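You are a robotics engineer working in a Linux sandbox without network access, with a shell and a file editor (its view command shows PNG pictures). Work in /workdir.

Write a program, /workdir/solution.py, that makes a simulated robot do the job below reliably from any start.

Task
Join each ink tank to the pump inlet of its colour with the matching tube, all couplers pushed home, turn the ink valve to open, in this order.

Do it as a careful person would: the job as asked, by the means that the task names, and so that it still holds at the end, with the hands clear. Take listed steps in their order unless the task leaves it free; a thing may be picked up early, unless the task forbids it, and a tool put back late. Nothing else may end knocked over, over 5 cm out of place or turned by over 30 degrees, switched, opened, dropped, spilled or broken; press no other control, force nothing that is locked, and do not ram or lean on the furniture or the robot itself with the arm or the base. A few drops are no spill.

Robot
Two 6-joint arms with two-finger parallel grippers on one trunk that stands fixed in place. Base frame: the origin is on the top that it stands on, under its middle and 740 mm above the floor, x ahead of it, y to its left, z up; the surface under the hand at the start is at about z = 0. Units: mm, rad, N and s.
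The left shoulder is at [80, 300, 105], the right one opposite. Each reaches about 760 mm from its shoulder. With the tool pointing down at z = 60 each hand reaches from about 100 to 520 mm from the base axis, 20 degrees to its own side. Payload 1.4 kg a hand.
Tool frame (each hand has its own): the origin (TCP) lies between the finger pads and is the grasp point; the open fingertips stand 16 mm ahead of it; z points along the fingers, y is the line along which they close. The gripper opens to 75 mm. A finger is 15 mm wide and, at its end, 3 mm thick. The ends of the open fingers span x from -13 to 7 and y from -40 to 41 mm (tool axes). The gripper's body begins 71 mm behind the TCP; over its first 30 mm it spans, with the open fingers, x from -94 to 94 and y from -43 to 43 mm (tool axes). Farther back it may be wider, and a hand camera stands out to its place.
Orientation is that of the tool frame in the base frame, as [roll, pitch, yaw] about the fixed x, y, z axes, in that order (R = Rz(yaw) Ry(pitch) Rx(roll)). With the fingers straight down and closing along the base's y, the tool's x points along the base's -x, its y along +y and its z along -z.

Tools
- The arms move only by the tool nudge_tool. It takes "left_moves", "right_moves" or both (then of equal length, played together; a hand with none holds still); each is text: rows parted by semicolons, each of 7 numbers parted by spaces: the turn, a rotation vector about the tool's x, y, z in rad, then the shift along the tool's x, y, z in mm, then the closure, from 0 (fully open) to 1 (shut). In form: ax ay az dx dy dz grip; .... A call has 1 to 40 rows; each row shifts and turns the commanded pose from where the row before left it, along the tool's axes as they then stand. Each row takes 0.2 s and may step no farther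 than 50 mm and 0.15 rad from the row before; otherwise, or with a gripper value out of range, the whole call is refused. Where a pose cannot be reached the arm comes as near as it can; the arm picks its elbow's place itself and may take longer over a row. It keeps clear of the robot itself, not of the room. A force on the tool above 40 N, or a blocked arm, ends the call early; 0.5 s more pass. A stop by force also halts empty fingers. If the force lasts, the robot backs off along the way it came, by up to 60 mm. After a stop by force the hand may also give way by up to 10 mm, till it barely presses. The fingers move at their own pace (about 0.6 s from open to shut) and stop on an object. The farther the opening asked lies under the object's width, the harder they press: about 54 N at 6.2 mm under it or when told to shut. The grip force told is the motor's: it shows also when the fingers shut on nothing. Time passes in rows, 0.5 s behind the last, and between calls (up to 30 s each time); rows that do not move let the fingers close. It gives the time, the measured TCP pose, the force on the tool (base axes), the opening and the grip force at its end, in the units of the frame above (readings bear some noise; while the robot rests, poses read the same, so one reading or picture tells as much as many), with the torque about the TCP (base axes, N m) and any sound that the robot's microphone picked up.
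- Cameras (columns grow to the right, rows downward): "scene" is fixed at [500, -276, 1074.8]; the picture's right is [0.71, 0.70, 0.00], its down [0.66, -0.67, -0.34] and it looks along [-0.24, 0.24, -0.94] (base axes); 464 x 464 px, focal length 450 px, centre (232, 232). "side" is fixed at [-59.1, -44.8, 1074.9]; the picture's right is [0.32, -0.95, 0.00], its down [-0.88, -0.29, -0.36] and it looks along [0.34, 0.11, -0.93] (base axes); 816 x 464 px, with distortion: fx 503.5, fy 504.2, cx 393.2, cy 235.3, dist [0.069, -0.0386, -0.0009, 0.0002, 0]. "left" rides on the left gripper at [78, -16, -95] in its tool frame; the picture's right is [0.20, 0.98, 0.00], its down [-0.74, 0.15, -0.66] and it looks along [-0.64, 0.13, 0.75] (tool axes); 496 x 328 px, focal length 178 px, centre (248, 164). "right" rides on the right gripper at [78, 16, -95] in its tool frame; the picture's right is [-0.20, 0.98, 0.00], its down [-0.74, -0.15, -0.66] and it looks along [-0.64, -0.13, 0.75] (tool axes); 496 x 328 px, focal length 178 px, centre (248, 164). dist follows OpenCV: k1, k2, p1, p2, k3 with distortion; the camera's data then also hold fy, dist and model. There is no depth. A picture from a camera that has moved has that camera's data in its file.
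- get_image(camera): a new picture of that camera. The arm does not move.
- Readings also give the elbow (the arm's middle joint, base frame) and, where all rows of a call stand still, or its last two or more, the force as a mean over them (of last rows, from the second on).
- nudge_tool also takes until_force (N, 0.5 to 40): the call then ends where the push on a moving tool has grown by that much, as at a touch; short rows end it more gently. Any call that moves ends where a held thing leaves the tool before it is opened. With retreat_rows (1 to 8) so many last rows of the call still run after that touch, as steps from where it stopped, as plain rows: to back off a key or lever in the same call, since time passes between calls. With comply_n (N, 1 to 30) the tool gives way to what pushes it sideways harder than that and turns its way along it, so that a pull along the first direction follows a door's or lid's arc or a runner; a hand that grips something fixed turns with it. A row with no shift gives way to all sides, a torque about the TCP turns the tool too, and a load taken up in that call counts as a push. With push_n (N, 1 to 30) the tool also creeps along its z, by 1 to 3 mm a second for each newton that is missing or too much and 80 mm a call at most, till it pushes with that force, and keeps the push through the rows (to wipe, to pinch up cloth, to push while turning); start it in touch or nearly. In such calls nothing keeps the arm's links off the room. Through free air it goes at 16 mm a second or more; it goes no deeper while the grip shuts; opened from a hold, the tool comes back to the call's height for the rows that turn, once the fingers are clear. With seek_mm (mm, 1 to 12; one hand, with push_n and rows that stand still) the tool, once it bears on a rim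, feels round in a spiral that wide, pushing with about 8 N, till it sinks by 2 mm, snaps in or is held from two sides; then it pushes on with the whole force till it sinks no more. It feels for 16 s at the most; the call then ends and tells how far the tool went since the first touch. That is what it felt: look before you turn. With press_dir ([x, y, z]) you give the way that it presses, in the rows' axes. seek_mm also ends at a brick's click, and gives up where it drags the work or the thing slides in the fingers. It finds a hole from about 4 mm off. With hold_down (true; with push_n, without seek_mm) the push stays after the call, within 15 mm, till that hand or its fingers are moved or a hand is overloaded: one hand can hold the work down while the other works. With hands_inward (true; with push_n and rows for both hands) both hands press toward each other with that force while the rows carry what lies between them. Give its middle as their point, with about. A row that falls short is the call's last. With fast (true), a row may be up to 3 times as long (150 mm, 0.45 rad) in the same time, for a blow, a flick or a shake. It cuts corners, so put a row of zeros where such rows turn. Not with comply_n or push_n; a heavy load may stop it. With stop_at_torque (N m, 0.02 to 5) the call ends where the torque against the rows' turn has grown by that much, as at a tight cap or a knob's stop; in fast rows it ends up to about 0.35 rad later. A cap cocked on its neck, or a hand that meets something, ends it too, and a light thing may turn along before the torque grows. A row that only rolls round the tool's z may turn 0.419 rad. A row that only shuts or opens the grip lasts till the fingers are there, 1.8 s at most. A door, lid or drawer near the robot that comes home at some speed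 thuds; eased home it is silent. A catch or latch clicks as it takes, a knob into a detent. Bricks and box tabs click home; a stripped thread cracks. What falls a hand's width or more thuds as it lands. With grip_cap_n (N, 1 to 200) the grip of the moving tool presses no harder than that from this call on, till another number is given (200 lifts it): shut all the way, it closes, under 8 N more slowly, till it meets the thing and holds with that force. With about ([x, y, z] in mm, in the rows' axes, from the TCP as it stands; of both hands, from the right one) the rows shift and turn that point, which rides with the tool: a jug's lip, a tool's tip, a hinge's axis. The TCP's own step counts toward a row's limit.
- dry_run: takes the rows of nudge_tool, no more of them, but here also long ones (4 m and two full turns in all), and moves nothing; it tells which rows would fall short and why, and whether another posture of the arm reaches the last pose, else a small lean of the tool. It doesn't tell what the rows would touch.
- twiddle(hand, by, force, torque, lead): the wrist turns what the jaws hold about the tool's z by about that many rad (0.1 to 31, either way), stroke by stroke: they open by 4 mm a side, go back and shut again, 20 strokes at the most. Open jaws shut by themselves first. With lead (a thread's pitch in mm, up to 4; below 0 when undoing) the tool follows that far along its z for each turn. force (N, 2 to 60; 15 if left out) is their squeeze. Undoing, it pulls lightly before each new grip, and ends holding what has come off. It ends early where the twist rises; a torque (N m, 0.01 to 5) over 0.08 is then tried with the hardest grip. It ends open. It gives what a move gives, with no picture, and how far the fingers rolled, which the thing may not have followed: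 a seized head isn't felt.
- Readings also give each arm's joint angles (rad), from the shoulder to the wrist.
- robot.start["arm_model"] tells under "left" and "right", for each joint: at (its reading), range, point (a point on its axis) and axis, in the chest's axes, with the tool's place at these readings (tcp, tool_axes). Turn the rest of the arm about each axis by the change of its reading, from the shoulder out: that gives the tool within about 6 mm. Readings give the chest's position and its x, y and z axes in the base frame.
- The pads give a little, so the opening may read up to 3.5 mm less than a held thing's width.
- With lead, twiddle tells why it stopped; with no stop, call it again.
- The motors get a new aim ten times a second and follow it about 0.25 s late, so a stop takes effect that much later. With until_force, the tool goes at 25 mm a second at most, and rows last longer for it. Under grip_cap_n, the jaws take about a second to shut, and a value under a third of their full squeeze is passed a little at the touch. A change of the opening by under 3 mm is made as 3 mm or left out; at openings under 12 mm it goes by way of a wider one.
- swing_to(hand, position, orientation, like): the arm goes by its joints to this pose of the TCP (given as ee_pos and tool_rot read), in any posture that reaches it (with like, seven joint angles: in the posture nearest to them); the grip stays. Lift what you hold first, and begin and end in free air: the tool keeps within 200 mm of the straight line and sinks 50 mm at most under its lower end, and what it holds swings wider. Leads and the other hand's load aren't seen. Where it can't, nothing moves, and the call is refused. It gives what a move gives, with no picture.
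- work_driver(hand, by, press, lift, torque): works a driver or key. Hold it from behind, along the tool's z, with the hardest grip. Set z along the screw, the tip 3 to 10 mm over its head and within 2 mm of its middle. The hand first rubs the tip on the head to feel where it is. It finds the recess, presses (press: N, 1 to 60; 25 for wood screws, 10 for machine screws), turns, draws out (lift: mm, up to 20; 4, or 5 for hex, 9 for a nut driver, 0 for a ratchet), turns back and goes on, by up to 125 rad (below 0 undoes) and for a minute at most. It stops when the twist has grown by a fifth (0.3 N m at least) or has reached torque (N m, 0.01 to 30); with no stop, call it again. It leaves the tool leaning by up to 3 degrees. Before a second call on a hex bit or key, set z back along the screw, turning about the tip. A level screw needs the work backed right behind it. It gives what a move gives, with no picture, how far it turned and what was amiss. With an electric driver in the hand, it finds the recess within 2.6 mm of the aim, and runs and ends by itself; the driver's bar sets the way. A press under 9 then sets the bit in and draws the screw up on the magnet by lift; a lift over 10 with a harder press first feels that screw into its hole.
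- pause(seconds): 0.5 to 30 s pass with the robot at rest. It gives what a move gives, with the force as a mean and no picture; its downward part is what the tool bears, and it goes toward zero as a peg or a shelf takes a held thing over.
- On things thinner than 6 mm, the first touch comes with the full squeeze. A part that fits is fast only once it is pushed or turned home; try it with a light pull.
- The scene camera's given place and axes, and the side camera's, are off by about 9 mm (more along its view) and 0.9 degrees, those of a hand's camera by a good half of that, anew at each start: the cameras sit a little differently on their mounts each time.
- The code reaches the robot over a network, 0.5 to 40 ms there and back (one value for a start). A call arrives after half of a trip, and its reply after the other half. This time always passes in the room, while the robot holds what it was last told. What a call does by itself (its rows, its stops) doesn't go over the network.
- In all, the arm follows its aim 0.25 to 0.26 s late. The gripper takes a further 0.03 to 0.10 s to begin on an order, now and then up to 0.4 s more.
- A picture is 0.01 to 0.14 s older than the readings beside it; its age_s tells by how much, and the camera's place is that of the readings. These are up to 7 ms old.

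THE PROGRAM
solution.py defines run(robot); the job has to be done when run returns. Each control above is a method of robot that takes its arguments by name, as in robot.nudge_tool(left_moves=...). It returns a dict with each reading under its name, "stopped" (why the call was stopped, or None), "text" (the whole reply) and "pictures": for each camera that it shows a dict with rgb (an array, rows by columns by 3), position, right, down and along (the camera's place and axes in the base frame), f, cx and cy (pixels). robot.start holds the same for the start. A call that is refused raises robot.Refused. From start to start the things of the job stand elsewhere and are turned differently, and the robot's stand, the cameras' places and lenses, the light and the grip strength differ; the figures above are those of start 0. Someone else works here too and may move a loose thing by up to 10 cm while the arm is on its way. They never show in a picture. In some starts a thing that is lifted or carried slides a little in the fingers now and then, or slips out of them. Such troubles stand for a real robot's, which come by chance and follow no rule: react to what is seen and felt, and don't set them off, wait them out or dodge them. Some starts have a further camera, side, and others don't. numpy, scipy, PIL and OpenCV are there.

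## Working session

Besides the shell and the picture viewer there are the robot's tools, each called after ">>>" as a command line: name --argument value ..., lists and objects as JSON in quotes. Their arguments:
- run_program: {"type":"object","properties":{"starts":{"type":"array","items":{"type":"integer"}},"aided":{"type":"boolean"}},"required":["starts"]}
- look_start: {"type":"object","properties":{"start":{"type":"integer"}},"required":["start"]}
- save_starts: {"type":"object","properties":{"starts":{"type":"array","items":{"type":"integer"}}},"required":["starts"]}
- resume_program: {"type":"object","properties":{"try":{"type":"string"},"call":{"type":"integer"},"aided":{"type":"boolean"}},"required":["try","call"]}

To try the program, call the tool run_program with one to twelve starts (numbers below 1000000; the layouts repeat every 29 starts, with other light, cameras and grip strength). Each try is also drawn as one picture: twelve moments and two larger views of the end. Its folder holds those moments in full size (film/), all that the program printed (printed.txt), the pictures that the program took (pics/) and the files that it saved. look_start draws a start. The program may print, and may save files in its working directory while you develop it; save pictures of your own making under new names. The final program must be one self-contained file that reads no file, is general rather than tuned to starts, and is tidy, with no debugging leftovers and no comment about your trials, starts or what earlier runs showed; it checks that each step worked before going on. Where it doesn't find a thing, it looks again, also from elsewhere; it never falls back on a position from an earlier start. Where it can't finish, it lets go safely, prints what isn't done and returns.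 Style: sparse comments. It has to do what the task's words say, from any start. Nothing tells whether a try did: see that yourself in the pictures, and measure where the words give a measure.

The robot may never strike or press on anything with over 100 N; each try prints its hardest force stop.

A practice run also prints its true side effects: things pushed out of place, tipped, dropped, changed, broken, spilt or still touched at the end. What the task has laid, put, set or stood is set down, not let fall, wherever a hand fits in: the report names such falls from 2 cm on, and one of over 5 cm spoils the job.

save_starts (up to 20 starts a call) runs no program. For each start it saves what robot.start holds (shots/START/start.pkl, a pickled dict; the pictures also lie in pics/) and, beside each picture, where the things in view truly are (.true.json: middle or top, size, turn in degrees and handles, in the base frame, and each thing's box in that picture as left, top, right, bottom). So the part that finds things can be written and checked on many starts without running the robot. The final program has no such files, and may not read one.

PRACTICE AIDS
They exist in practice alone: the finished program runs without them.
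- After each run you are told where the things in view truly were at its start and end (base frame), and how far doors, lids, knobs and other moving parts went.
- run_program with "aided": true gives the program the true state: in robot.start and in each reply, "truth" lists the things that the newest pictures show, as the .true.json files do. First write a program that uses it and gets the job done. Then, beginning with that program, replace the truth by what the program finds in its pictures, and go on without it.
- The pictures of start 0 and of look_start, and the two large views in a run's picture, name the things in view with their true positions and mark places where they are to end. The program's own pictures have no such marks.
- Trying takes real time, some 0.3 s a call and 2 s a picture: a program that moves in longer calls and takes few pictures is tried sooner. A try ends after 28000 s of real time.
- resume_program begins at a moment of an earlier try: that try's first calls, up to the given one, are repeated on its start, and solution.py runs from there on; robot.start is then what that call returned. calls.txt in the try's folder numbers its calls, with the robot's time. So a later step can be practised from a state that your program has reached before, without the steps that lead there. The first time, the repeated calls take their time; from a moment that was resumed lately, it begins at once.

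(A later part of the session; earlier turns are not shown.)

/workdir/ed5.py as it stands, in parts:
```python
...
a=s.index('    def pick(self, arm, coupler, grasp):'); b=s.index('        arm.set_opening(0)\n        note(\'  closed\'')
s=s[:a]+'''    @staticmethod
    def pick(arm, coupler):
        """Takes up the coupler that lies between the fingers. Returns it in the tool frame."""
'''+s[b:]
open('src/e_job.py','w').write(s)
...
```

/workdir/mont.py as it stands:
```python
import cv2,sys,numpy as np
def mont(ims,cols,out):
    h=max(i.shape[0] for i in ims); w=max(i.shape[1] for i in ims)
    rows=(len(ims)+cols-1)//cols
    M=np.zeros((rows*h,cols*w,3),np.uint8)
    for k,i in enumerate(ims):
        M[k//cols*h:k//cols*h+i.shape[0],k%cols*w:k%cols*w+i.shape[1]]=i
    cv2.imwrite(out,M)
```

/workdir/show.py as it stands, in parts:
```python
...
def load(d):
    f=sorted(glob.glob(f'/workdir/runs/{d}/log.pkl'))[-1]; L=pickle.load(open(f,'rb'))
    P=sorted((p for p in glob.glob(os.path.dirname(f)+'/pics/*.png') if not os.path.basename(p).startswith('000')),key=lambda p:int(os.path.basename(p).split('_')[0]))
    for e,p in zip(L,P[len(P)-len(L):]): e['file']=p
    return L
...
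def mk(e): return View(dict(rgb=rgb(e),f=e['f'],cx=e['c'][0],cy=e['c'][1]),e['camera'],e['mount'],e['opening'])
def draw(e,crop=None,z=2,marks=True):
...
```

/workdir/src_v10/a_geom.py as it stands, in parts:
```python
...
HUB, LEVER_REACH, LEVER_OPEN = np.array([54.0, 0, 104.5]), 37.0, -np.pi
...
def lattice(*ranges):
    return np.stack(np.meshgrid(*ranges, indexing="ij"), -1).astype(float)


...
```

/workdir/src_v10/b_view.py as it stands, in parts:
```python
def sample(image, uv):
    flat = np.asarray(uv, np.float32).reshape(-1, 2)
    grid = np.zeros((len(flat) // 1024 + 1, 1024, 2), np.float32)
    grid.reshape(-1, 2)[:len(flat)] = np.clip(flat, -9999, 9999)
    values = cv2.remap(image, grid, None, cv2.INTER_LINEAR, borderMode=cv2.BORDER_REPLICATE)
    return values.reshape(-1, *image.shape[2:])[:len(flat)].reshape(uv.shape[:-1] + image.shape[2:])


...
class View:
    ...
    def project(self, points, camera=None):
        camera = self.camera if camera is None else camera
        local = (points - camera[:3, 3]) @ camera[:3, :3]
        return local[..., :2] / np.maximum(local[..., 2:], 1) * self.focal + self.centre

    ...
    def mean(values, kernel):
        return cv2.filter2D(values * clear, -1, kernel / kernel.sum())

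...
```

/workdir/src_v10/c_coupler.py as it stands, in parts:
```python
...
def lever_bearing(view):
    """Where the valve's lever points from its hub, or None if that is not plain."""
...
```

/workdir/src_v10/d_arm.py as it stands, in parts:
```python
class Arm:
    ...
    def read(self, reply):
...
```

```bash
cd /workdir && sed -n 1,420p src/e_job.py
```

```text
class Grasp(namedtuple("Grasp", "lean turn hold along slack")):
    """The hand's lean and its turn from the coupler's heading.

    The tool point hold meets the axis at along; the hand may come to rest too high by slack.
    """

    def on(self, coupler):
        tool = tool_pose((0, 0, 0), coupler.yaw + self.turn, self.lean)
        return shifted(tool, coupler.at(self.along) - tool[:3, :3] @ self.hold)


# The gripper's body needs the greater lean to clear the tanks, and the lesser one to clear the table.
PLUG_GRASPS = [Grasp(0.63, 0, (1.5, 0, 9.5), -5, 2), Grasp(0.735, 0, (1.5, 0, 10), -8.5, 2)]
SEATED_GRASP, UNPLUG_GRASP = (Grasp(lean, 0, (1.5, 0, 9), -7, 0) for lean in (0.87, 0.8))
UPRIGHT_GRASPS = [Grasp(lean, 0, (1, 0, 12), -6, 4) for lean in (0.45, 0.15, -0.2)]
SHIFT_GRASPS = UPRIGHT_GRASPS + [grasp._replace(turn=np.pi, along=-3) for grasp in UPRIGHT_GRASPS]
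TUBE_GRASPS = [Grasp(lean, turn, (1, 0, 12), 0, 3) for lean in (0.15, 0.4, 0.58) for turn in (0, np.pi)]

# "plug" takes a coupler to its socket, if need be by way of a rest on the table, where the hand takes a new grasp.
# "shift" lays it at a spot, for a better grasp. "drag" draws a piece of a tube over the table to a spot, to get
# its couplers into the open; "pull" does so with a loose coupler, and "unplug" with a plugged one.
# "uncross" lifts a coupler back over a tube round which its own is wound.
Step = namedtuple("Step", "kind arm part grasp spot socket rest new_grasp", defaults=[None] * 3)
LIGHT_STEPS = ("drag", "pull", "uncross")
# Side is 1 if the socket is the left one of its colour, else -1. Other is the coupler at the tube's other end.
Task = namedtuple("Task", "end other socket side")


def plug_pose(held, socket, offset=(0, 0, 0), lean=0.0):
    """The tool pose that brings the held coupler's nose to the socket's mouth, plus an offset and more lean."""
    turn = tool_pose((0, 0, 0), 0, np.arctan2(held.axis[2], -held.axis[0]))[:3, :3]
    turn = rot(-Y * lean) @ rot(np.cross(turn @ held.axis, X)) @ turn
    return pose(turn, socket_at(socket) + offset - turn @ held.at(NOSE_END))


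def extra_lean(panel, held, socket, most):
    """The least lean that keeps the hand clear when the held coupler is home, or None."""
    for lean in np.arange(0, most, 0.01):
        if panel.clearance(plug_pose(held, socket, X * HOME_DEPTH, lean)) > 4:
            return lean
    return None


def intrusion(arches, coupler):
    """How deep couplers lie in the ground taken by tubes that hang between these pairs of sockets."""
    deepest = np.full(coupler.centre.shape[:-1], -99.0)
    for sockets, (along, margin) in itertools.product(arches, ((-10, 36), (NOSE_END, 18))):
        half = np.ptp(SOCKET_Y[sockets]) / 2
        depth = np.sqrt(max(2 * (TUBE_LENGTH / np.pi) ** 2 - half ** 2, 0))
        x, y, _ = (coupler.at(along) - (HOME_DEPTH - NOSE_END + TAIL_END, SOCKET_Y[sockets].mean(), 0)).T
        share = (abs(np.minimum(x, 0) / (depth + margin)) ** 2.2 + abs(y / (half + margin)) ** 2.2) ** (1 / 2.2)
        deepest = np.maximum(deepest, (1 - share) * (min(depth, half) + margin))
    return deepest


def sprung(anchor, place, side):
    """A coupler at this place, turned as the tube from the anchor turns it."""
    x, y, _ = place - anchor.centre
    bow = np.interp(np.hypot(x, y), (60, 180, 240, 300), (1.57, 1.22, 1.08, 0.6))
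    return Coupler(anchor.colour, place, heading(np.arctan2(y, x) - side * bow))


def landing(task):
    """About where the tube's other coupler comes to lie when the first one is plugged."""
    x, y, _ = task.other.centre - socket_at(task.socket)
    aside = task.side * np.clip(-task.side * y, 120, 200)
    place = np.array([np.clip(x, -195, -75), SOCKET_Y[task.socket] - aside, BODY_R])
    return sprung(seated(task.end.colour, task.socket), place, -task.side)


def nearest_first(arms, y):
    return sorted(arms, key=lambda arm: -arm.side * (y + arm.model[7]))


def check_hold(arm):
    if not 11 < arm.opening < 16:
        raise Trouble(f"the {arm.name} hand does not hold the coupler")


class Insertion:
    """Feels for a socket's mouth with the held coupler, and pushes the coupler home."""

    # Force, its downward share (which spares the wrist), added lean and added yaw.
    PUSHES = ((16, 0.35, 0, 0), (20, 0.35, 0, 0), (23, 0.35, 0.02, 0), (23, 0.15, 0, 0), (26, 0.35, 0.05, 0),
              (26, 0.3, 0.02, 0.05), (26, 0.3, 0.02, -0.05), (26, 0.3, -0.04, 0), (26, 0.3, 0.05, -0.1),
              (26, 0.3, 0.05, 0.1), (28, 0.35, 0.08, 0))

    def __init__(self, arm, held, socket, lean):
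        self.arm, self.held, self.socket, self.lean = arm, held, socket, lean
        self.tip, self.turn = held.at(NOSE_END), self.target(0, 0, 0)[:3, :3]
        self.grid = lattice(*[np.arange(-6, 6.1, 0.5)] * 2)
        radius = np.linalg.norm(self.grid, axis=-1)
        self.belief = np.exp(-radius ** 2 / 3) + 0.05 * np.exp(-radius ** 2 / 18)
        self.depths, arm.snapped = [], False

    def target(self, *offset):
        return plug_pose(self.held, self.socket, offset, self.lean)

    def nose(self, tool):
        return carry(tool, self.tip) - socket_at(self.socket)

    def push(self, force, down=0.15, lean=0.0, yaw=0.0):
        self.arm.press(self.tip, rot((0, -lean, yaw)) @ self.turn, force * (X - down * Z))
        note('    push', force, self.nose(self.arm.tool), wrench(self.arm, self.tip), 'SNAP' * self.arm.snapped)  #dbg

    def drive(self):
        """Pushes harder and harder till the coupler snaps in. Fails if the nose slides off instead."""
        start, drift = self.nose(self.arm.tool), 0
        for force, down, lean, yaw in self.PUSHES:
            if not self.arm.snapped and drift < 7.5:
                self.push(force, down, lean, yaw)
                drift = np.linalg.norm((self.nose(self.arm.tool) - start)[1:])
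        self.push(12)
        self.push(0)
        if drift >= 7.5 and not self.arm.snapped:
            raise Stopped(f"the {self.held.colour} coupler slid off its socket")

    def withdraw(self):
        """Pulls the coupler out of its socket. Returns it in the tool frame."""
        for force in (12, 15, 18, 22):
            with suppress(Stopped):
                self.push(-force, 0)
            if self.nose(self.arm.tool)[0] < -5:
                self.arm.move(self.target(-40, 0, 10), pace=8)
                return self.held
        self.push(0)
        raise Trouble(f"the {self.held.colour} coupler does not come out")

    def touch(self):
        """Tries the likeliest place of the mouth. Tells whether the coupler is in the socket."""
        arm, face = self.arm, np.median(self.depths or [1.5])
        # The nose rides up a little as the push begins.
        aim = self.grid.reshape(-1, 2)[np.argmax(cv2.GaussianBlur(self.belief, (0, 0), 2.5))] - (0, 0.5)
        arm.move(self.target(face - 15.5, *aim), self.target(face - 6.5, *aim), pace=4)
        miss = np.clip(self.nose(arm.tool)[1:] - aim, -6, 6)
        arm.move(self.target(face, *(aim - miss)), pace=2.5, free=False)
        note('   touch', aim, miss, self.nose(arm.tool))  #dbg
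        check_hold(arm)
        self.push(5)
        first = self.nose(arm.tool)[0]
        if first > face + 7.5:
            self.push(0)
            raise Trouble(f"the {self.held.colour} coupler has turned in the fingers")
        self.push(11)
        seen = self.nose(arm.loaded_tool(X * 11))
        note('    seen', seen)  #dbg
        if self.nose(arm.tool)[0] > first + 2.8 or seen[0] > face + 4.5:
            self.drive()
            if arm.snapped or self.nose(arm.tool)[0] > face + 4.5:
                return True
        else:
            self.push(0)
        for place, doubt in ((seen[1:], 0.85), (aim, 0.3)):
            self.belief *= 1 - doubt * np.exp(-(np.linalg.norm(self.grid - place, axis=-1) / 1.7) ** 4)
        self.depths.append(np.clip(seen[0], -10, 4))
        arm.move(shifted(arm.tool, -12 * X), pace=6)
        return False


class Planner:
    """Chooses the next step from what a set of views shows. The greater its daring, the less room it asks for."""

    def __init__(self, arms, panel, views, history, daring):
        self.arms, self.panel, self.history, self.daring = arms, panel, history, daring
        self.scene = Scene(views, panel)
        self.untied = [tube for tube in self.scene.tubes if not tube.plugged]
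        self.hanging = [panel.sockets(colour) for colour in COLOURS if not panel.free(colour)]
        self.feet = np.array([arm.foot for arm in arms])
        self.pluggers, self.effort = cache(self.pluggers), cache(self.effort)

    def tries(self, tube, kind):
        return sum(step.kind == kind for step in self.history[tube.colour])

    def buried(self, tube, part):
        """Whether a part lies in the loop of a tube that rests on its own; lifting it would link the two."""
        return any(tube.under(other).any() and other.encloses(part) for other in self.untied)

    def can_grasp(self, arm, grasp, part, skip, leeway=3):
        tool = grasp.on(part)
        return (self.scene.obstruction(tool, skip) < grasp.slack + leeway * self.daring ** 2
                and self.panel.clearance(tool) > 1 and arm.reaches(tool, shifted(tool, Z * 50)))

    def pluggers(self, socket):
        """The arms and grasps with which a coupler can be pushed into this socket."""
        found, model = [], Coupler(None, (0, 0, 0), X)
        for arm, grasp in itertools.product(nearest_first(self.arms, SOCKET_Y[socket]), PLUG_GRASPS):
            held = model.moved(inv(grasp.on(model)))
            lean = extra_lean(self.panel, held, socket, 0.045)
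            tool = plug_pose(held, socket, X * HOME_DEPTH, lean or 0)
            if lean is not None and arm.reaches(tool, shifted(tool, (-60, 0, 50))):
                found.append((arm, grasp))
        return found

    def holds(self, grasps, part, skip):
        return [(arm, grasp) for arm in nearest_first(self.arms, part.centre[1]) for grasp in grasps
                if self.can_grasp(arm, grasp, part, skip)]

    def unease(self, coupler, arches, skip):
        """What speaks against leaving couplers where they are."""
        x, y, _ = coupler.centre.T
        cramped = np.maximum(260 - flat_gaps(coupler.centre, self.feet).min(1).reshape(np.shape(x)), 0)
        caught = np.clip(intrusion(arches, coupler) + 12, 0, 70) * np.interp(x, (-150, 0), (2.5, 3.7))
        return (caught + 40 * self.scene.crowding(coupler, skip)
                + cramped / 2 + np.maximum(-225 - x, 0) + np.maximum(abs(y) - 480, 0))

    def plugs(self, task):
        for arm, grasp in self.pluggers(task.socket):
            if self.can_grasp(arm, grasp, task.end, self.scene.near(task.end, 30)):
                yield Step("plug", arm, task.end, grasp, landing(task), task.socket)

    def rests(self, task, skip):
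        """Places on the way to the socket where a held coupler can be set down, best first."""
        mouth, rated = socket_at(task.socket), []
        for x, y in itertools.product(range(-85, -250, -20), range(-180, 181, 30)):
            free = sprung(task.other, np.array([x, mouth[1] + y, BODY_R]), task.side)
            way = free.apart(task.end) + np.linalg.norm(free.centre - mouth)
            for yaw in np.arange(-1.2, 1.3, 0.4) if 60 < free.apart(task.other) < 270 else ():
                rest, strain = Coupler(free.colour, free.centre, heading(yaw)), abs(wrapped(yaw - free.yaw))
                rated.append((way / 5 + 25 * strain ** 2 + 10 * abs(yaw) + 80 * self.scene.crowding(rest, skip), rest))
        return [rest for _, rest in sorted(rated, key=lambda entry: entry[0])[:250]]

    def plugs_with_rest(self, task):
        moving = self.scene.near(task.end, TUBE_LENGTH / 2)
        holds = self.holds(UPRIGHT_GRASPS, task.end, self.scene.near(task.end, 30))
        ways = [(arm, grasp, new) for arm, new in self.pluggers(task.socket)
                for holder, grasp in holds if holder is arm]
        for rest in self.rests(task, moving) if ways else ():
            for arm, grasp, new in ways:
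                if self.can_grasp(arm, new, rest, moving, 0) and self.can_grasp(arm, grasp, rest, moving, 0):
                    yield Step("plug", arm, task.end, grasp, landing(task), task.socket, rest, new)

    def spots(self, task, skip):
        """Places to lay a coupler, best first: those from which it can be plugged, however the tube turns it."""
        anchor, rated = task.other.centre, []
        tried = [task.end] + [step.spot for step in self.history[task.end.colour] if step.kind == "shift"]
        for x, apart in itertools.product(range(-85, -230, -20), range(60, 280, 20)):
            spot = sprung(task.other, np.array([x, anchor[1] + task.side * apart, BODY_R]), task.side)
            span, haul = spot.apart(task.other), np.linalg.norm(spot.centre - socket_at(task.socket))
            if span < 275 and spot.apart(task.end) > 35:
                cost = self.unease(spot, self.hanging, skip) + haul / 10 + max(span - 220, 0) / 2 + 15 * abs(spot.yaw)
                rated.append((cost + sum(max(60 - spot.apart(other), 0) for other in tried), spot))
        rated.sort(key=lambda entry: entry[0])
        holds = list(itertools.product({arm: 0 for arm, _ in self.pluggers(task.socket)}, UPRIGHT_GRASPS))
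        for turns in ((0.3, -0.3), (0,)):
            for _, spot in rated[:60]:
                outcomes = [spot.nudged(np.r_[0, 0, 0, 0, 0, turn]) for turn in turns]
                if all(any(self.can_grasp(*hold, outcome, skip) for hold in holds) for outcome in outcomes):
                    yield spot

    def shifts(self, task):
        coupler, moving = task.end, self.scene.near(task.end, TUBE_LENGTH / 2)
        holds = self.holds(SHIFT_GRASPS, coupler, self.scene.near(coupler, 30))
        for spot in self.spots(task, moving) if holds else ():
            for share, (arm, grasp) in itertools.product((1, 0.6), holds):
                laid = Coupler(spot.colour, spot.centre, heading(share * spot.yaw))
                if self.can_grasp(arm, grasp, laid, moving):
                    yield Step("shift", arm, coupler, grasp, laid)
                    break

    def berths(self, tube, piece, arches):
        """Goals to drag a piece to, with how its couplers' lot changes and how far they turn as they trail it."""
        skip, free_ends = self.scene.near(piece), tube.ends[len(tube.plugged):]
        trailing = [end for end in free_ends if abs(end.station - piece.station) < TUBE_LENGTH / 2 + 35]
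        if not trailing:
            return []
        goals = lattice(np.arange(-360, -120, 20), piece.centre[1] + np.arange(-240, 241, 20), (TUBE_R,)).reshape(-1, 3)
        pulls, lead = goals - piece.centre, piece.centre - np.mean([end.centre for end in trailing], 0)
        lengths = np.hypot(*pulls.T[:2])
        angles = wrapped(np.arctan2(pulls[:, 1], pulls[:, 0]) - np.arctan2(lead[1], lead[0]))
        turns = angles - 2 * np.arctan(np.tan(angles / 2) * np.exp(-lengths / np.linalg.norm(lead)))
        middle = abs(piece.station - TUBE_LENGTH / 2) / 2 if len(trailing) == 2 else 25
        costs, turned = lengths / 12 + 30 * abs(turns) + middle, rot(np.outer(turns, Z))
        for end in trailing:
            outcomes = Coupler(end.colour, goals + turned @ (end.centre - piece.centre), turned @ end.axis)
            costs += self.unease(outcomes, arches, skip) - self.unease(end, arches, skip)
        for places in (goals, goals - pulls / 3, goals - 2 * pulls / 3, goals - turned @ lead / 2):
            costs += 10 * self.scene.crowding(Coupler(piece.colour, places, turned @ piece.axis), skip)
        good = (lengths > 35) & (abs(angles) < 1.4) & (flat_gaps(goals, self.feet).min(1) > 175)
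        good &= ~self.scene.fenced(piece, goals)
        for anchor in tube.plugged:
            good &= flat_gaps(goals, anchor.at(TAIL_END))[:, 0] < 0.88 * piece.station
        return [(costs[k], piece, Coupler(piece.colour, goals[k], turned[k] @ piece.axis))
                for k in np.flatnonzero(good)]

    def drags(self, tube, arches, worst=np.inf):
        """Ways to pull a tube's loose couplers clear of these arches, best first."""
        pieces = [piece for piece in tube.pieces() if not self.buried(tube, piece)]
        holds = {piece: self.holds(TUBE_GRASPS, piece, self.scene.near(piece, 45)) for piece in pieces}
        rated = [berth for piece in holds if holds[piece] for berth in self.berths(tube, piece, arches)]
        for cost, piece, spot in sorted(rated, key=lambda entry: entry[0])[:400]:
            for arm, grasp in holds[piece] if cost < worst else ():
                skip = self.scene.near(piece)
                if self.can_grasp(arm, grasp, spot, skip):
                    way = [shifted(tool, Z * DRAG_Z) for tool in between(grasp.on(piece), grasp.on(spot), 12)]
                    if arm.reaches(*way) and all(self.scene.obstruction(tool, skip) < 3 for tool in way):
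                        note('  berth', f'{cost:.0f}', piece.station)  #dbg
                        yield Step("drag", arm, piece, grasp, spot)
                        break

    def pulls(self, tube):
        """Ways to get a tube that is caught at one end into the open by its other end, best first."""
        end, other = tube.ends if tube.plugged else sorted(tube.ends, key=lambda end: intrusion(self.hanging, end))
        socket, skip, rated = abs(SOCKET_Y - end.centre[1]).argmin(), self.scene.near(end), []
        goals = lattice(np.arange(-320, -150, 20), end.centre[1] + np.arange(-210, 211, 30), (BODY_R,)).reshape(-1, 3)
        goals = goals[flat_gaps(goals, self.feet).min(1) > 175]
        if tube.plugged:
            tool = UNPLUG_GRASP.on(end)
            holds = [(arm, UNPLUG_GRASP) for arm in self.arms if arm.reaches(tool, shifted(tool, (-60, 0, 50)))]
        else:
            holds = self.holds(SHIFT_GRASPS, end, self.scene.near(end, 30)) if end in tube.loose else []
            goals = goals[~self.scene.fenced(end, goals)]
        for goal, turn in itertools.product(goals, (0, 0.6, -0.6) if holds else ()):
            spot = Coupler(end.colour, goal, heading(end.yaw + turn))
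            # A taut tube must leave the coupler backwards, or it would kink.
            longest = 400 if spot.axis @ unit(goal - other.centre) > 0.3 else 270
            if spot.apart(end) > 60 and spot.apart(other) < longest:
                cost = max(intrusion(self.hanging, spot), -150) + self.unease(spot, [], skip) + 20 * abs(turn)
                rated.append((cost, spot))
        for _, spot in sorted(rated, key=lambda entry: entry[0])[:150]:
            for arm, grasp in holds:
                if self.can_grasp(arm, grasp, spot, skip):
                    yield Step("unplug" if tube.plugged else "pull", arm, end, grasp, spot, socket)
                    break

    def uncrossings(self, tube, other):
        """Ways to part two clasped tubes by lifting a leg of the first back over the other."""
        under, over, rated = tube.under(other), other.under(tube), []
        if not (under.any() and over.any()):
            return
        over = flat_gaps(other.line[over], tube.line).argmin(1)
        for end in tube.ends:
            along, skip = abs(tube.stations - end.station), self.scene.near(end, TUBE_LENGTH / 2)
            if not np.median(along[over]) + 10 < along[under].min() < 0.55 * TUBE_LENGTH:
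                continue
            pivot = tube.line[under][along[under].argmin()] * [1, 1, 0] + BODY_R * Z
            leg, holds = end.centre - pivot, self.holds(UPRIGHT_GRASPS, end, self.scene.near(end, 30))
            for swing, share in itertools.product(np.arange(-1.2, 1.21, 0.04), (1, 0.9, 0.8)):
                way = heading(np.arctan2(leg[1], leg[0]) + swing)
                spot = Coupler(end.colour, pivot + share * np.linalg.norm(leg) * way, way)
                if other.encloses(spot) != other.encloses(end) and spot.at(NOSE_END)[0] < -8:
                    room = flat_gaps(spot.at(np.array([-30.0, 0, 20])), self.scene.points[~skip]).min()
                    rated.append((10 * abs(swing) - 20 * share - min(room, 30), end, spot, holds))
        for _, end, spot, holds in sorted(rated, key=lambda entry: entry[0])[:30]:
            for arm, grasp in holds:
                if self.can_grasp(arm, grasp, spot, self.scene.near(end, TUBE_LENGTH / 2)):
                    yield Step("uncross", arm, end, grasp, spot)
                    break

    def tasks(self, tube):
        """What is left to do for a tube; its left end is for the left socket."""
        free, (first, second) = self.panel.free(tube.colour), tube.ends
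        if len(free) == 1:
            return [Task(second, first, free[0], np.sign(SOCKET_Y[free[0]] - first.centre[1]))]
        if np.cross(first.axis + second.axis + X / 2, first.centre - second.centre)[2] < 0:
            first, second = second, first
        return [Task(first, second, free[0], 1), Task(second, first, free[1], -1)]

    def risk(self, task, arches):
        """What speaks against beginning a tube with this task while these arches hang."""
        reach, landed = socket_at(task.socket) - task.other.centre, landing(task)
        (last,) = set(self.panel.sockets(landed.colour)) - {task.socket}
        twist = min((np.arccos(landed.axis @ unit((landed.centre - arm.foot) * [1, 1, 0]))
                     for arm, _ in self.pluggers(last)), default=3)
        return (np.interp(-task.side * reach[1], (-30, 30), (0, 150)) + max(np.linalg.norm(reach) - 200, 0) / 8
                + np.interp(intrusion(arches, landed), (0, 30), (0, 100)) + np.interp(twist, (1.2, 2), (0, 60)))

    def arches_beside(self, tube):
        return [self.panel.sockets(colour) for colour in COLOURS if colour != tube.colour]

    def covers(self, tube, other):
        """Whether the tube, once joined, would hang over a coupler of the other one."""
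        return tube is not other and any(intrusion([self.panel.sockets(tube.colour)], end) > 5 for end in other.ends)

    def effort(self, tube, earlier):
        """What it takes to join a tube after these others; one that they would cover is dragged aside first."""
        if any(self.covers(other, tube) for other in earlier):
            return 80 + np.interp(flat_gaps([end.centre for end in tube.ends], self.feet).min(), (260, 340), (50, 0))
        arches = self.hanging + [self.panel.sockets(other.colour) for other in earlier]
        return min(self.risk(task, arches) for task in self.tasks(tube))

    def outlook(self, tube):
        """The least effort for the other loose tubes if this one is joined first."""
        return min(sum(self.effort(other, frozenset((tube, *order[:k]))) for k, other in enumerate(order))
                   for order in itertools.permutations(set(self.untied) - {tube}))

    def options(self, tube):
        """Pairs of a cost and of steps that lead on with this tube. What has been tried often costs more."""
        tasks, base, covered = self.tasks(tube), 10 * len(self.history[tube.colour]), []
        risks = [0]
        if not tube.plugged:
            for other in self.untied if self.tries(tube, "uncross") < 2 else ():
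                yield 0, self.uncrossings(tube, other)
            risks = [self.outlook(tube) + self.risk(task, self.hanging) for task in tasks]
            covered = [other for other in self.untied if self.covers(tube, other)]
        for other in covered:
            yield base + min(risks) + 45 * self.tries(other, "drag"), self.drags(other, self.arches_beside(other), -10)
        base += 150 * len(covered) - 1000 * len(tube.plugged)
        # A loose tube with an end under an arch is dragged out before it is lifted, and before more arches hang.
        deepest = max(intrusion(self.hanging, end) for end in tube.ends)
        caught = 0 if tube.plugged else np.interp(deepest, (15, 35), (0, 200))
        if caught > 100:
            yield 100 * self.tries(tube, "drag"), self.drags(tube, self.arches_beside(tube), -30)
        unseen = 100 * (len(tube.ends) - len(tube.plugged + tube.loose))
        buried = 200 * any(self.buried(tube, end) for end in tube.ends)
        for task, risk in zip(tasks, risks):
            if task.end in tube.loose and self.scene.pinning(task.end) <= self.daring:
                crowded = 15 * self.scene.crowding(task.end, self.scene.near(task.end))
                cost = base + risk + caught + unseen + buried + crowded
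                note(' option', cs(task.end), 'to', SOCKET_Y[task.socket], f'cost {cost:.0f} pin', self.scene.pinning(task.end), [o.colour for o in covered])  #dbg
                yield cost + 30 * self.tries(tube, "plug"), self.plugs(task)
                yield cost + 20 + 15 * self.tries(tube, "plug"), self.plugs_with_rest(task)
                yield cost + 50 + 25 * self.tries(tube, "shift"), self.shifts(task)
        cost = base + min(risks) + 25 * self.tries(tube, "drag")
        yield cost + 80, self.drags(tube, self.hanging, 0)
        if self.daring:
            yield cost + 200, self.drags(tube, self.hanging)
        if caught > 100 or self.daring == 2:
            yield base + min(risks) + (140 if caught else 300) + 60 * self.tries(tube, "pull"), self.pulls(tube)
```

```bash
cd /workdir && sed -n 420,805p src/e_job.py; sed -n 235,300p src/c_coupler.py
```

```text
            yield base + min(risks) + (140 if caught else 300) + 60 * self.tries(tube, "pull"), self.pulls(tube)

    def steps(self, colours):
        """Possible steps for tubes of these colours, best first."""
        options = [option for tube in self.scene.tubes if tube.colour in colours for option in self.options(tube)]
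        for _, steps in sorted(options, key=lambda option: option[0]):
            yield from itertools.islice(steps, 3)


class Job:
    def __init__(self, robot):
        self.panel = Panel()
        self.arms = [Arm(robot, name, self.panel) for name in SIDES]
        self.history = {colour: [] for colour in COLOURS}
        # For each socket that has been tried: how often to push again because no snap was heard.
        self.silent = {}

    def use(self, arm):
        for other in self.arms:
            if other is not arm:
                other.park()
        return arm

    def find_panel(self):
        for shift in SURVEY_SHIFTS:
            with suppress(Trouble):
                views = [view for arm in self.arms[::-1] for view in self.use(arm).calibrate(*shift)]
                left, right = self.arms
                note('  panel', left.model[6:8], right.model[6:8], len(left.sightings), len(right.sightings))  #dbg
                if min(len(left.sightings), len(right.sightings)) >= 3 and abs(left.model[7] - right.model[7]) < 28:
                    colours = read_colours(views)
                    if colours:
                        self.panel.colours = colours
                        return
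        raise Trouble("the sockets were not found")

    def look_from(self, arm, places):
        views = []
        for place in places:
            target = arm.leant(place)
            if target is not None:
                self.use(arm).travel(target, FULL_OPENING)
                views.append(arm.look())
        return views

    def look_along(self, arm, places):
        """Views from places given across the robot's own middle, beginning at the nearer end."""
        places = sorted(((x, y - arm.model[7], z) for x, y, z in places), key=lambda place: place[1])
        return self.look_from(arm, places[::1 if arm.tool[1, 3] < places[len(places) // 2][1] else -1])

    def close_views(self, socket):
        """More and more views of a socket from near by."""
        y, views = SOCKET_Y[socket], []
        for place in ((-60, y, 125), (-45, y + 20, 135), (-90, y - 20, 120)):
            views += self.look_from(nearest_first(self.arms, y)[0], [place])
            yield views

    def survey(self, variant=0):
        """Views of the whole table, from other places for each variant. Notes which sockets hold a coupler."""
        back, aside = SURVEY_SHIFTS[variant % len(SURVEY_SHIFTS)]
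        views = []
        for arm in sorted(self.arms, key=lambda arm: arm.parked):
            views += self.look_along(arm, [(x - back, arm.side * (y + aside), z) for x, y, z in TABLE_LOOKS])
        for socket, colour in enumerate(self.panel.colours):
            signs = (plug_signs(some, colour, socket) for some in itertools.chain([views], self.close_views(socket)))
            if socket in self.panel.plugged:
                if not any(signs):
                    note('LOST', socket)  #dbg
                    self.panel.plugged.discard(socket)
            elif socket in self.silent and next(signs) == 2:
                note('FOUND', socket)  #dbg
                self.panel.plugged.add(socket)
        return views

    def glance(self, y):
        """Views of the table around this y."""
        arm = min(nearest_first(self.arms, y), key=lambda arm: arm.parked or arm.side * (y + arm.model[7]) < -40)
        y += arm.model[7]
        return self.look_along(arm, [(-195, y - 90, 140), (-85, y - 30, 135), (-140, y + 30, 130), (-195, y + 90, 140)])

    def choose(self, steps):
        """The first of the steps that the arm can get to without meeting the robot itself, or None."""
        for step in steps:
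            if self.use(step.arm).clears_itself(*step.arm.route(step.grasp.on(step.part))):
                return step
            note('  refused', step.kind, step.arm.name, cs(step.part))  #dbg
        return None

    @staticmethod
    def approach(step, find):
        """Brings the open fingers round the step's part, finding it anew on the way down. Returns it."""
        arm, part = step.arm, step.part
        for height in (45, 20):
            above_it = shifted(step.grasp.on(part), Z * height - 8 * part.axis * np.cos(step.grasp.turn))
            if height == 45:
                arm.travel(above_it, GRASP_OPENING)
            else:
                arm.move(above_it, pace=15)
            miss = arm.tool[:3, 3] - above_it[:3, 3]
            part = find(arm.look(), part)
            if part is None:
                raise Trouble(f"the {step.part.colour} tube is not where it was seen")
            note('  pre', height, cs(part), miss)  #dbg
            mark(part)  #dbg
        arm.settle(step.grasp.on(part), np.clip(0.6 * miss, -1.5, 1.5))
        return part

    @staticmethod
    def pick(arm, coupler):
        """Takes up the coupler that lies between the fingers. Returns it in the tool frame."""
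        arm.set_opening(0)
        note('  closed', arm.opening, cs(coupler.moved(inv(arm.tool))))  #dbg
        check_hold(arm)
        held = coupler.moved(inv(arm.tool))
        arm.move(shifted(arm.tool, Z * (CARRY_Z - coupler.centre[2])), pace=15)
        check_hold(arm)
        return Coupler(held.colour, held.centre * [1, 0, 1], unit(held.axis * [1, 0, 1]))

    def drag(self, step):
        """The grip is so light that the tube slips before it can pull a plugged coupler out."""
        arm, goal = step.arm, step.grasp.on(step.spot)
        find, width = (refit_piece, 8) if step.kind == "drag" else (refit, 17)
        lift = Z * DRAG_Z * (2 if step.kind == "uncross" else 1)
        self.approach(step, find)
        arm.set_opening(0, LIGHT_SQUEEZE)
        note('  pinched', arm.opening, arm.squeeze)  #dbg
        if arm.opening > width:
            # The fingertips may be rubbing on the table.
            arm.set_opening(0, 4 * LIGHT_SQUEEZE)
            note('  pinched', arm.opening, arm.squeeze)  #dbg
            arm.set_opening(0, LIGHT_SQUEEZE)
            note('  pinched', arm.opening, arm.squeeze)  #dbg
        if arm.opening > width:
            raise Trouble(f"the {arm.name} hand holds more than the tube")
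        arm.move(shifted(arm.tool, lift), shifted(goal, lift), pace=15)
        arm.move(shifted(goal, Z * 5), pace=4)
        note('  dragged', arm.opening, arm.squeeze)  #dbg

    @staticmethod
    def bring(arm, held, target):
        """Carries the coupler, low and clear of the plugged ones, to a tool pose."""
        def on_the_way(tool):
            coupler = held.moved(tool)
            return shifted(tool, (min(0, CARRY_X - NOSE_END - coupler.centre[0]), 0, CARRY_Z - coupler.centre[2]))

        arm.move(*arm.sweep(on_the_way(arm.tool), on_the_way(target)), target, pace=20)

    def measure(self, arm, held, socket):
        """Finds the coupler in the fingers against the table, else against the dark face. None if it is not plain."""
        fits = []
        for offset, leans in (((CARRY_X, 0, 18), (-0.45, -0.3, -0.15)), ((-45, 0, 6), ())):
            targets = (plug_pose(held, socket, offset, lean) for lean in leans)
            clear = (target for target in targets if arm.reaches(target) and self.panel.clearance(target) > 6)
            self.bring(arm, held, next(clear, plug_pose(held, socket, offset)))
            check_hold(arm)
            fits.append(find_held(arm.look(), held))
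            note('  held', cs(held), '->', cs(fits[-1]), arm.opening)  #dbg
            mark(fits[-1].moved(arm.tool))  #dbg
            if fits[-1].quality > 0.5:
                break
        best = max(fits, key=lambda fit: fit.quality)
        return best if best.quality > 0.42 else None

    def plug(self, arm, held, socket):
        for again in (False, True):
            found = self.measure(arm, held, socket)
            if again and not found:
                break
            held = found or held
            lean = extra_lean(self.panel, held, socket, 0.095)
            if lean is None:
                raise Trouble("the hand would touch a tank")
            insertion = Insertion(arm, held, socket, lean)
            arm.move(insertion.target(-40, 0, 8), insertion.target(-16, 0, 0), pace=15)
            arm.look()
            with suppress(Stopped):
                if any(insertion.touch() for _ in range(8)):
                    return
                break
            check_hold(arm)
            arm.move(shifted(arm.tool, -25 * X), pace=8)
        raise Trouble(f"the {held.colour} coupler does not go in")

    def seize(self, arm, grasp, socket, depth):
        """Takes hold of a coupler that is in its socket."""
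        coupler = seated(self.panel.colours[socket], socket, depth)
        self.use(arm).travel(shifted(grasp.on(coupler), (-15, 0, 30)), GRASP_OPENING)
        arm.look()
        arm.settle(grasp.on(coupler))
        arm.set_opening(0)
        check_hold(arm)
        return Insertion(arm, coupler.moved(inv(arm.tool)), socket, 0)

    def push_home(self, arm, socket, depth):
        try:
            self.seize(arm, SEATED_GRASP, socket, depth).drive()
        finally:
            self.let_go(arm)
        self.silent[socket] = 0 if arm.snapped else max(self.silent[socket] - 1, 0)

    def lay(self, arm, held, grasp, spot, gap):
        """Lowers the held coupler to a gap above the spot. If it has turned in the fingers, that saves it a kink."""
        tool = grasp.on(spot)
        tool = shifted(tool, Z * max(0, spot.centre[2] + gap - held.moved(tool).centre[2]))
        self.bring(arm, held, shifted(tool, Z * 25))
        arm.move(tool, pace=8, free=False)

    def regrasp(self, arm, held, grasp):
        """Takes another grasp of a coupler that has been set down; the loosened fingers keep it from swinging."""
        laid = held.moved(arm.tool).laid(REST_CREEP)
        arm.set_opening(LOOSE_OPENING)
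        arm.settle(grasp.on(laid))
        arm.look()  #dbg
        return self.pick(arm, laid)

    @staticmethod
    def let_go(arm):
        arm.set_opening(max(GRASP_OPENING, arm.opening + 8 * (arm.grip == 1)))
        back = -arm.tool[:3, 2] * [1, 1, 0]
        arm.move(shifted(arm.tool, 18 * back + 14 * Z), shifted(arm.tool, 40 * back + 50 * Z), pace=12)

    def take(self, step):
        """Does a step. If it fails, a coupler that is in the hand goes back to where it lay."""
        note('STEP', step.kind, step.arm.name, cs(step.part), 'to', step.socket is not None and SOCKET_Y[step.socket], np.array(step.grasp[:2]), cs(step.spot), step.rest and 'REST ' + cs(step.rest), 't', step.arm.reply['t'])  #dbg
        arm, history = self.use(step.arm), self.history[step.part.colour]
        history.append(step)
        try:
            if step.kind in LIGHT_STEPS:
                self.drag(step)
                return
            if step.kind == "unplug":
                held = self.seize(arm, step.grasp, step.socket, HOME_DEPTH).withdraw()
                self.panel.plugged.discard(step.socket)
                step = step._replace(part=step.spot)
            else:
                held = self.pick(arm, self.approach(step, refit))
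            if step.kind != "plug":
                self.lay(arm, held, step.grasp, step.spot, 4)
                return
            if step.rest:
                self.lay(arm, held, step.grasp, step.rest, 1)
                step = step._replace(part=step.rest, grasp=step.new_grasp)
                held = self.regrasp(arm, held, step.grasp)
            self.silent[step.socket] = 3
            self.plug(arm, held, step.socket)
            self.panel.plugged.add(step.socket)
            history.clear()
        except Trouble:
            holding = step.kind not in LIGHT_STEPS and arm.grip == 1 and arm.opening > 2
            if holding and arm.tool[2, 3] > step.part.centre[2] + 22:
                self.lay(arm, step.part.moved(inv(step.grasp.on(step.part))), step.grasp, step.part, 11)
            raise
        finally:
            self.let_go(arm)
        if arm.snapped:
            self.silent[step.socket] = 0
        else:
            self.push_home(arm, step.socket, HOME_DEPTH - 2)

    def all_home(self):
        """Looks at every socket, and pushes in a coupler that stands out. Tells whether all were home."""
        views, sound = self.survey(), True
        for socket in sorted(self.panel.plugged):
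            for some in itertools.chain([views], self.close_views(socket)):
                out = standing_out(some, self.panel.colours[socket], socket)
                if out is not None and out < 0.4:
                    break
            note('  seat', socket, self.panel.colours[socket], out, len(some) * (some is not views))  #dbg
            if self.silent[socket] or out is not None and out >= 0.4:
                arm = nearest_first(self.arms, SOCKET_Y[socket])[0]
                self.push_home(arm, socket, HOME_DEPTH - max(out or 0, 0))
                sound &= not arm.snapped and not self.silent[socket]
        return sound and not self.unjoined()

    def unjoined(self):
        return [colour for colour in COLOURS if self.panel.free(colour)]

    def next_step(self, last):
        """Goes on with the tube of the last step if a glance shows how, else plans from the whole table."""
        colour = last and last.part.colour
        if last and len(self.history[colour]) < 3 and (len(self.panel.free(colour)) == 1 or last.kind == "shift"):
            likely = last.part if last.socket in self.panel.free(colour) else last.spot
            planner = Planner(self.arms, self.panel, self.glance(likely.centre[1]), self.history, 0)
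            step = self.choose(itertools.takewhile(lambda way: way.kind in ("plug", "shift"), planner.steps([colour])))
            planned(planner, step)  #dbg
            if step:
                return step
        for variant, daring in enumerate((0, 0, 1, 2)):
            views = self.survey(variant + sum(map(len, self.history.values())) // 6)
            if not self.unjoined():
                break
            begun = [colour for colour in COLOURS if len(self.panel.free(colour)) == 1]
            tried = max(len(self.history[colour]) for colour in self.unjoined())
            planner = Planner(self.arms, self.panel, views, self.history, min(max(daring, tried // 4), 2))
            step = self.choose(planner.steps(begun if begun and daring < 2 else self.unjoined()))
            planned(planner, step)  #dbg
            if step:
                return step
        return None

    def join_tubes(self):
        step = None
        for _ in range(60):
            try:
                if not self.unjoined() and self.all_home():
                    return
                step = self.next_step(step) if self.unjoined() else None
                if step:
                    self.take(step)
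                elif self.unjoined():
                    break
            except (Trouble, np.linalg.LinAlgError) as trouble:
                print(f"Trying again: {trouble}.")
                note('TROUBLE', trouble)  #dbg
        missing = ", ".join(self.unjoined())
        raise Trouble(f"these tubes are not joined: {missing}" if missing else "a coupler may not be home")

    def find_lever(self, arm):
        for x, y, z in ((-40, 20, 170), (-60, 0, 150), (-20, 35, 180), (-40, -20, 170)):
            for view in self.look_from(arm, [(x, y * arm.side, z)]):
                bearing = lever_bearing(view)
                note('  lever', bearing and np.degrees(bearing))  #dbg
                if bearing is not None:
                    return bearing
        raise Trouble("the valve's lever was not found")

    def lever_hand(self):
        """An arm, and a turn of its tool, with which the fingertips can follow the lever."""
        places = [HUB + LEVER_REACH * heading(bearing) + Z * z for bearing in (-0.9, -2, -3) for z in (0, 35)]
        for lean, arm, yaw in itertools.product((0.45, 0.6, 0.75), self.arms[::-1], (0.35, 0, 0.7)):
            tools = [tool_pose(place, -arm.side * yaw, lean) for place in places]
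            if arm.reaches(*tools) and min(map(self.panel.clearance, tools)) > 5:
                return arm, tools[0][:3, :3]
        raise Trouble("the valve is out of reach")

    def push_lever(self, arm, turn, bearing):
        """Pushes the lever round with the shut fingers till it meets its stop."""
        def place(angle):
            return HUB + LEVER_REACH * heading(angle) - 1.5 * Z

        def angle_now():
            return bearing_of(carry(arm.tool, pad) - HUB)

        pad, force = Z * 12, 0
        start = pose(turn, place(bearing + 0.6) - turn @ pad)
        arm.travel(shifted(start, Z * 35), 0)
        arm.move(start, pace=8)
        for _ in range(30):
            angle = angle_now()
            arm.press(pad, turn, force * heading(angle - 0.1 - np.pi / 2), place(angle - 0.15) - carry(arm.tool, pad))
            note('    turn', force, np.degrees(angle_now()).round(), carry(arm.tool, pad), wrench(arm, pad), arm.reply['text'].split('left_ee')[0][:80], arm.reply['text'].split('chest axes')[-1][50:150])  #dbg
            if angle - angle_now() < 0.06:
                force += 1.5
            if force > (6 if angle < LEVER_OPEN + 0.5 else 14) or angle < LEVER_OPEN:
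                break
        arm.press(pad, turn, 0 * X)
        back = pose(turn, place(angle_now() + 0.3) - turn @ pad)
        arm.move(back, shifted(back, Z * 45), pace=10)

    def open_valve(self):
        arm, turn = self.lever_hand()
        for _ in range(5):
            bearing = self.find_lever(arm)
            if bearing < LEVER_OPEN + 0.08:
                return
            try:
                self.push_lever(arm, turn, bearing)
            except Stopped:
                arm.move(shifted(arm.tool, Z * 45))
        raise Trouble("the valve does not turn")


def run(robot):
    job = Job(robot)
    try:
        job.find_panel()
        job.join_tubes()
        job.open_valve()
    except (Trouble, robot.Refused) as trouble:
        print(f"Not done: {trouble}; the valve is not open.")
        note('FAILED', trouble)  #dbg
    for arm in job.arms:
        try:
            arm.park()
        except (Trouble, robot.Refused) as trouble:
            print(f"The {arm.name} arm is not drawn back: {trouble}.")
def standing_out(views, colour, socket):
    """How far the socket's coupler stands out from home, or None if none is seen in it."""
    home, outs, scores = seated(colour, socket), np.arange(-3, 10, 0.5), []
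    for view in views:
        sight, tails = home.at(-BODY_HALF) - view.camera[:3, 3], view.project(home.at(-outs - 16))
        if np.linalg.norm(sight) > 290 or abs(unit(sight)[0]) > 0.8 or not view.clear(tails).all():
            continue
        mean = probe(view, home.at(-outs), np.tile(X, (len(outs), 1)))
        body, shoulder = mean(colour, (-12, -9, -6), (-5.5, 0, 5.5)), mean(colour, (-16.5,), (-6.5, 6.5), 1)
        tail, around = mean("white", (-16, -18, -20), (-1.5, 1.5)), mean("white", (-11, -9, -25, -27), (-1.5, 1.5))
        first, second = (body, shoulder) if colour == "white" else (tail, around)
        scores.append((first.mean((1, 2)) - second.mean((1, 2))) * (body.mean((1, 2)) > 0.6))
    scores = [score for score in scores if score.max() > 0.5]
    if not scores:
        return None
    score = np.mean(scores, 0)
    # A white body merges with its white tail, and so looks longer.
    return outs[score > score.max() - 0.1].mean() - 3 * (colour == "white")


def lever_bearing(view):
    """Where the valve's lever points from its hub, or None if that is not plain."""
    offsets = lattice(np.arange(-70, 31), np.arange(-70, 31), (0,))[:, :, 0]
    uv = view.project(HUB + offsets)
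    clear, red = view.clear(uv), sample(view.tones, uv)[..., 0]
    if clear.mean() < 0.5:
        return None
    low, high = np.percentile(red[clear], (40, 97))
    mask = (clear & (red > (low + high) / 2)).astype(np.uint8)
    labels = cv2.connectedComponents(mask)[1]
    lever = labels == np.bincount(labels.ravel(), mask.ravel()).argmax()
    if high - low < 0.5 or not clear[cv2.dilate(lever.astype(np.uint8), np.ones((5, 5))) > 0].all():
        return None
    points = offsets[lever]
    along = np.linalg.eigh(np.cov(points.T))[1][:, -1]
    along *= np.sign(along @ points.mean(0))
    for _ in range(3):
        ends = [points[abs(points @ along - radius) < 6] for radius in (22, 40)]
        if min(map(len, ends)) < 50:
            return None
        along = unit(ends[0].mean(0) + ends[1].mean(0))
    if unit(ends[1].mean(0) - ends[0].mean(0)) @ along < 0.985:
        return None
    return bearing_of(along)


def held_contour(eye, centres, axes, opening):
    """Edges of held couplers in the tool frame: points, tangents, and which of them show.

    In order: rear rim (24), foot of the tail (9), far rim (9), sides (6).
    """
    centres, axes = centres[:, None], axes[:, None]
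    top = unit(np.cross(np.cross(axes, eye - centres), axes))
    side = np.cross(axes, top)

    def arc(along, radius, angles):
        cos, sin = np.cos(angles)[:, None], np.sin(angles)[:, None]
        return centres + along * axes + radius * (cos * top + sin * side), cos * side - sin * top

    height = ((eye - centres) * top).sum(-1, keepdims=True)
    graze = np.minimum(BODY_R / height, 1)
    spine = centres + np.array([-7, 0, 7])[:, None] * axes
    flanks = [(spine + BODY_R * (graze * top + s * np.sqrt(1 - graze ** 2) * side), axes.repeat(3, 1)) for s in (1, -1)]
    parts = [arc(-BODY_HALF, BODY_R, np.arange(24) * np.pi / 12), arc(-BODY_HALF, TAIL_R, np.linspace(-1.5, 1.5, 9)),
             arc(BODY_HALF, BODY_R, np.linspace(-1.1, 1.1, 9))] + flanks
    points, tangents = (np.concatenate([p[k] for p in parts], 1) for k in (0, 1))
```

```bash
cd /workdir && cat show.py; ls runs | tail -15; d=$(ls -d runs/038_start64*); ls $d; grep -n "lever" $d/printed.txt; tail -40 $d/calls.txt | cut -c1-110; ls $d/pics | tail -14
```

```text
import sys,pickle,glob,os
exec(''.join(open(f).read() for f in sorted(glob.glob('/workdir/src/*.py'))))
from mont import mont
np.set_printoptions(precision=1,suppress=True,linewidth=200)
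def note(*a): pass
def mark(*a): pass
def keep(*a): pass
def cs(c): return f'{c.colour} {c.centre} yaw {np.degrees(c.yaw):.0f} pit {np.degrees(np.arcsin(c.axis[2])):.1f} q {c.quality:.2f}'
def load(d):
    f=sorted(glob.glob(f'/workdir/runs/{d}/log.pkl'))[-1]; L=pickle.load(open(f,'rb'))
    P=sorted((p for p in glob.glob(os.path.dirname(f)+'/pics/*.png') if not os.path.basename(p).startswith('000')),key=lambda p:int(os.path.basename(p).split('_')[0]))
    for e,p in zip(L,P[len(P)-len(L):]): e['file']=p
    return L
def rgb(e): return e['rgb'] if 'rgb' in e else cv2.imread(e['file'])[...,::-1]
def mk(e): return View(dict(rgb=rgb(e),f=e['f'],cx=e['c'][0],cy=e['c'][1]),e['camera'],e['mount'],e['opening'])
def draw(e,crop=None,z=2,marks=True):
    v=mk(e); im=cv2.resize(rgb(e)[...,::-1],None,fx=z,fy=z,interpolation=cv2.INTER_CUBIC)
    def dot(uv,c):
        for p in uv:
            if abs(p).max()<2000: cv2.circle(im,tuple(int(round(x)) for x in (p+.5)*z-.5),1 if z>1 else 0,c,-1)
    if marks:
        dot(v.project(FACE_POINTS[::2]),(0,255,255))
        for m in e.get('marks',[]):
            k=Coupler(*m); dot(v.project(k.centre+k.outline(v,BODY,30)[0]),(0,255,0)); dot(v.project(k.at(np.array([NOSE_END,TAIL_END]))),(0,0,255))
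    if crop: im=im[crop[1]*z:crop[3]*z,crop[0]*z:crop[2]*z].copy()
    cv2.putText(im,f"{e.get('n')} {e.get('tracked')}",(3,14),0,.5,(0,0,255),1)
    return im
if __name__=='__main__':
    L=load(sys.argv[1]); idx=eval(sys.argv[2]); crop=eval(sys.argv[3]) if len(sys.argv)>3 else None; z=int(sys.argv[4]) if len(sys.argv)>4 else 1
    ims=[draw(e,crop,z,len(sys.argv)<6) for e in L if e['n'] in idx]
    mont(ims,max(1,min(len(ims),1500//ims[0].shape[1])),'/workdir/v/a.png')
037_start40
037_start44
037_start53
038_start58
038_start59
038_start60
038_start61
038_start62
038_start63
038_start64
038_start65
038_start66
038_start67
038_start70
038_start71
calls.txt
film
film.png
log.pkl
out.txt
pics
printed.txt
solution.py
853 1114.0 s nudge_tool
854 1115.7 s nudge_tool
855 1115.8 s get_image
856 1117.9 s nudge_tool
857 1117.9 s get_image
858 1120.0 s nudge_tool
859 1120.0 s get_image
860 1122.2 s nudge_tool
861 1122.3 s get_image
862 1124.6 s nudge_tool
863 1124.6 s get_image
864 1128.6 s nudge_tool
865 1130.6 s nudge_tool
866 1130.6 s get_image
867 1134.1 s nudge_tool
868 1134.2 s get_image
869 1136.2 s nudge_tool
870 1136.3 s get_image
871 1138.8 s nudge_tool
872 1138.8 s get_image
873 1141.3 s nudge_tool
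874 1141.3 s get_image
875 1144.6 s nudge_tool
876 1146.2 s nudge_tool
877 1147.3 s nudge_tool
878 1148.4 s nudge_tool
879 1149.6 s nudge_tool
880 1150.7 s nudge_tool
881 1151.9 s nudge_tool
882 1153.0 s nudge_tool
883 1154.1 s nudge_tool
884 1155.5 s nudge_tool
885 1156.6 s nudge_tool
886 1157.8 s nudge_tool
887 1158.9 s nudge_tool
888 1160.0 s nudge_tool
889 1162.2 s nudge_tool
890 1164.9 s nudge_tool
891 1165.0 s get_image
892 1168.5 s nudge_tool
920_right.json
920_right.png
923_left.json
923_left.png
925_left.json
925_left.png
927_left.json
927_left.png
929_left.json
929_left.png
931_left.json
931_left.png
949_left.json
949_left.png
```

```bash
cd /workdir && grep -n "lever" runs/038_start64/out.txt; python3 - <<'E'
import pickle
L=pickle.load(open('/workdir/runs/038_start64/log.pkl','rb'))
print([e['n'] for e in L[-6:]])
E
python3 - <<'E'
import sys
sys.argv=['x']
exec(open('/workdir/show.py').read().split("if __name__")[0])
L=load('038_start64')
ims=[draw(e,None,1,True) for e in L[-5:]]
for e in L[-5:]:
    v=mk(e)
    offsets = lattice(np.arange(-70, 31), np.arange(-70, 31), (0,))[:, :, 0]
    uv = v.project(HUB + offsets)
    clear, red = v.clear(uv), sample(v.tones, uv)[..., 0]
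    low, high = np.percentile(red[clear], (40, 97))
    print(clear.mean(),low,high,lever_bearing(v))
mont(ims,3,'/workdir/v/a.png')
E
```

```text
463:[868]   lever None
464:[870]   lever None
465:[872]   lever None
466:[874]   lever -89.07595464722729
489:[891]   lever -180.39002815523588
[866, 868, 870, 872, 874, 891]
0.799431428291344 0.20874348878860474 1.1886364674568177 None
0.7809038329575532 0.20221085846424103 1.1925198137760162 None
0.95892559552985 0.21216200590133666 1.1856031775474547 None
0.9764728948142339 0.21209996938705444 1.2115824460983275 -1.5546686929512603
0.7809038329575532 0.2077741026878357 1.2425556004047393 -3.148399929074139
```

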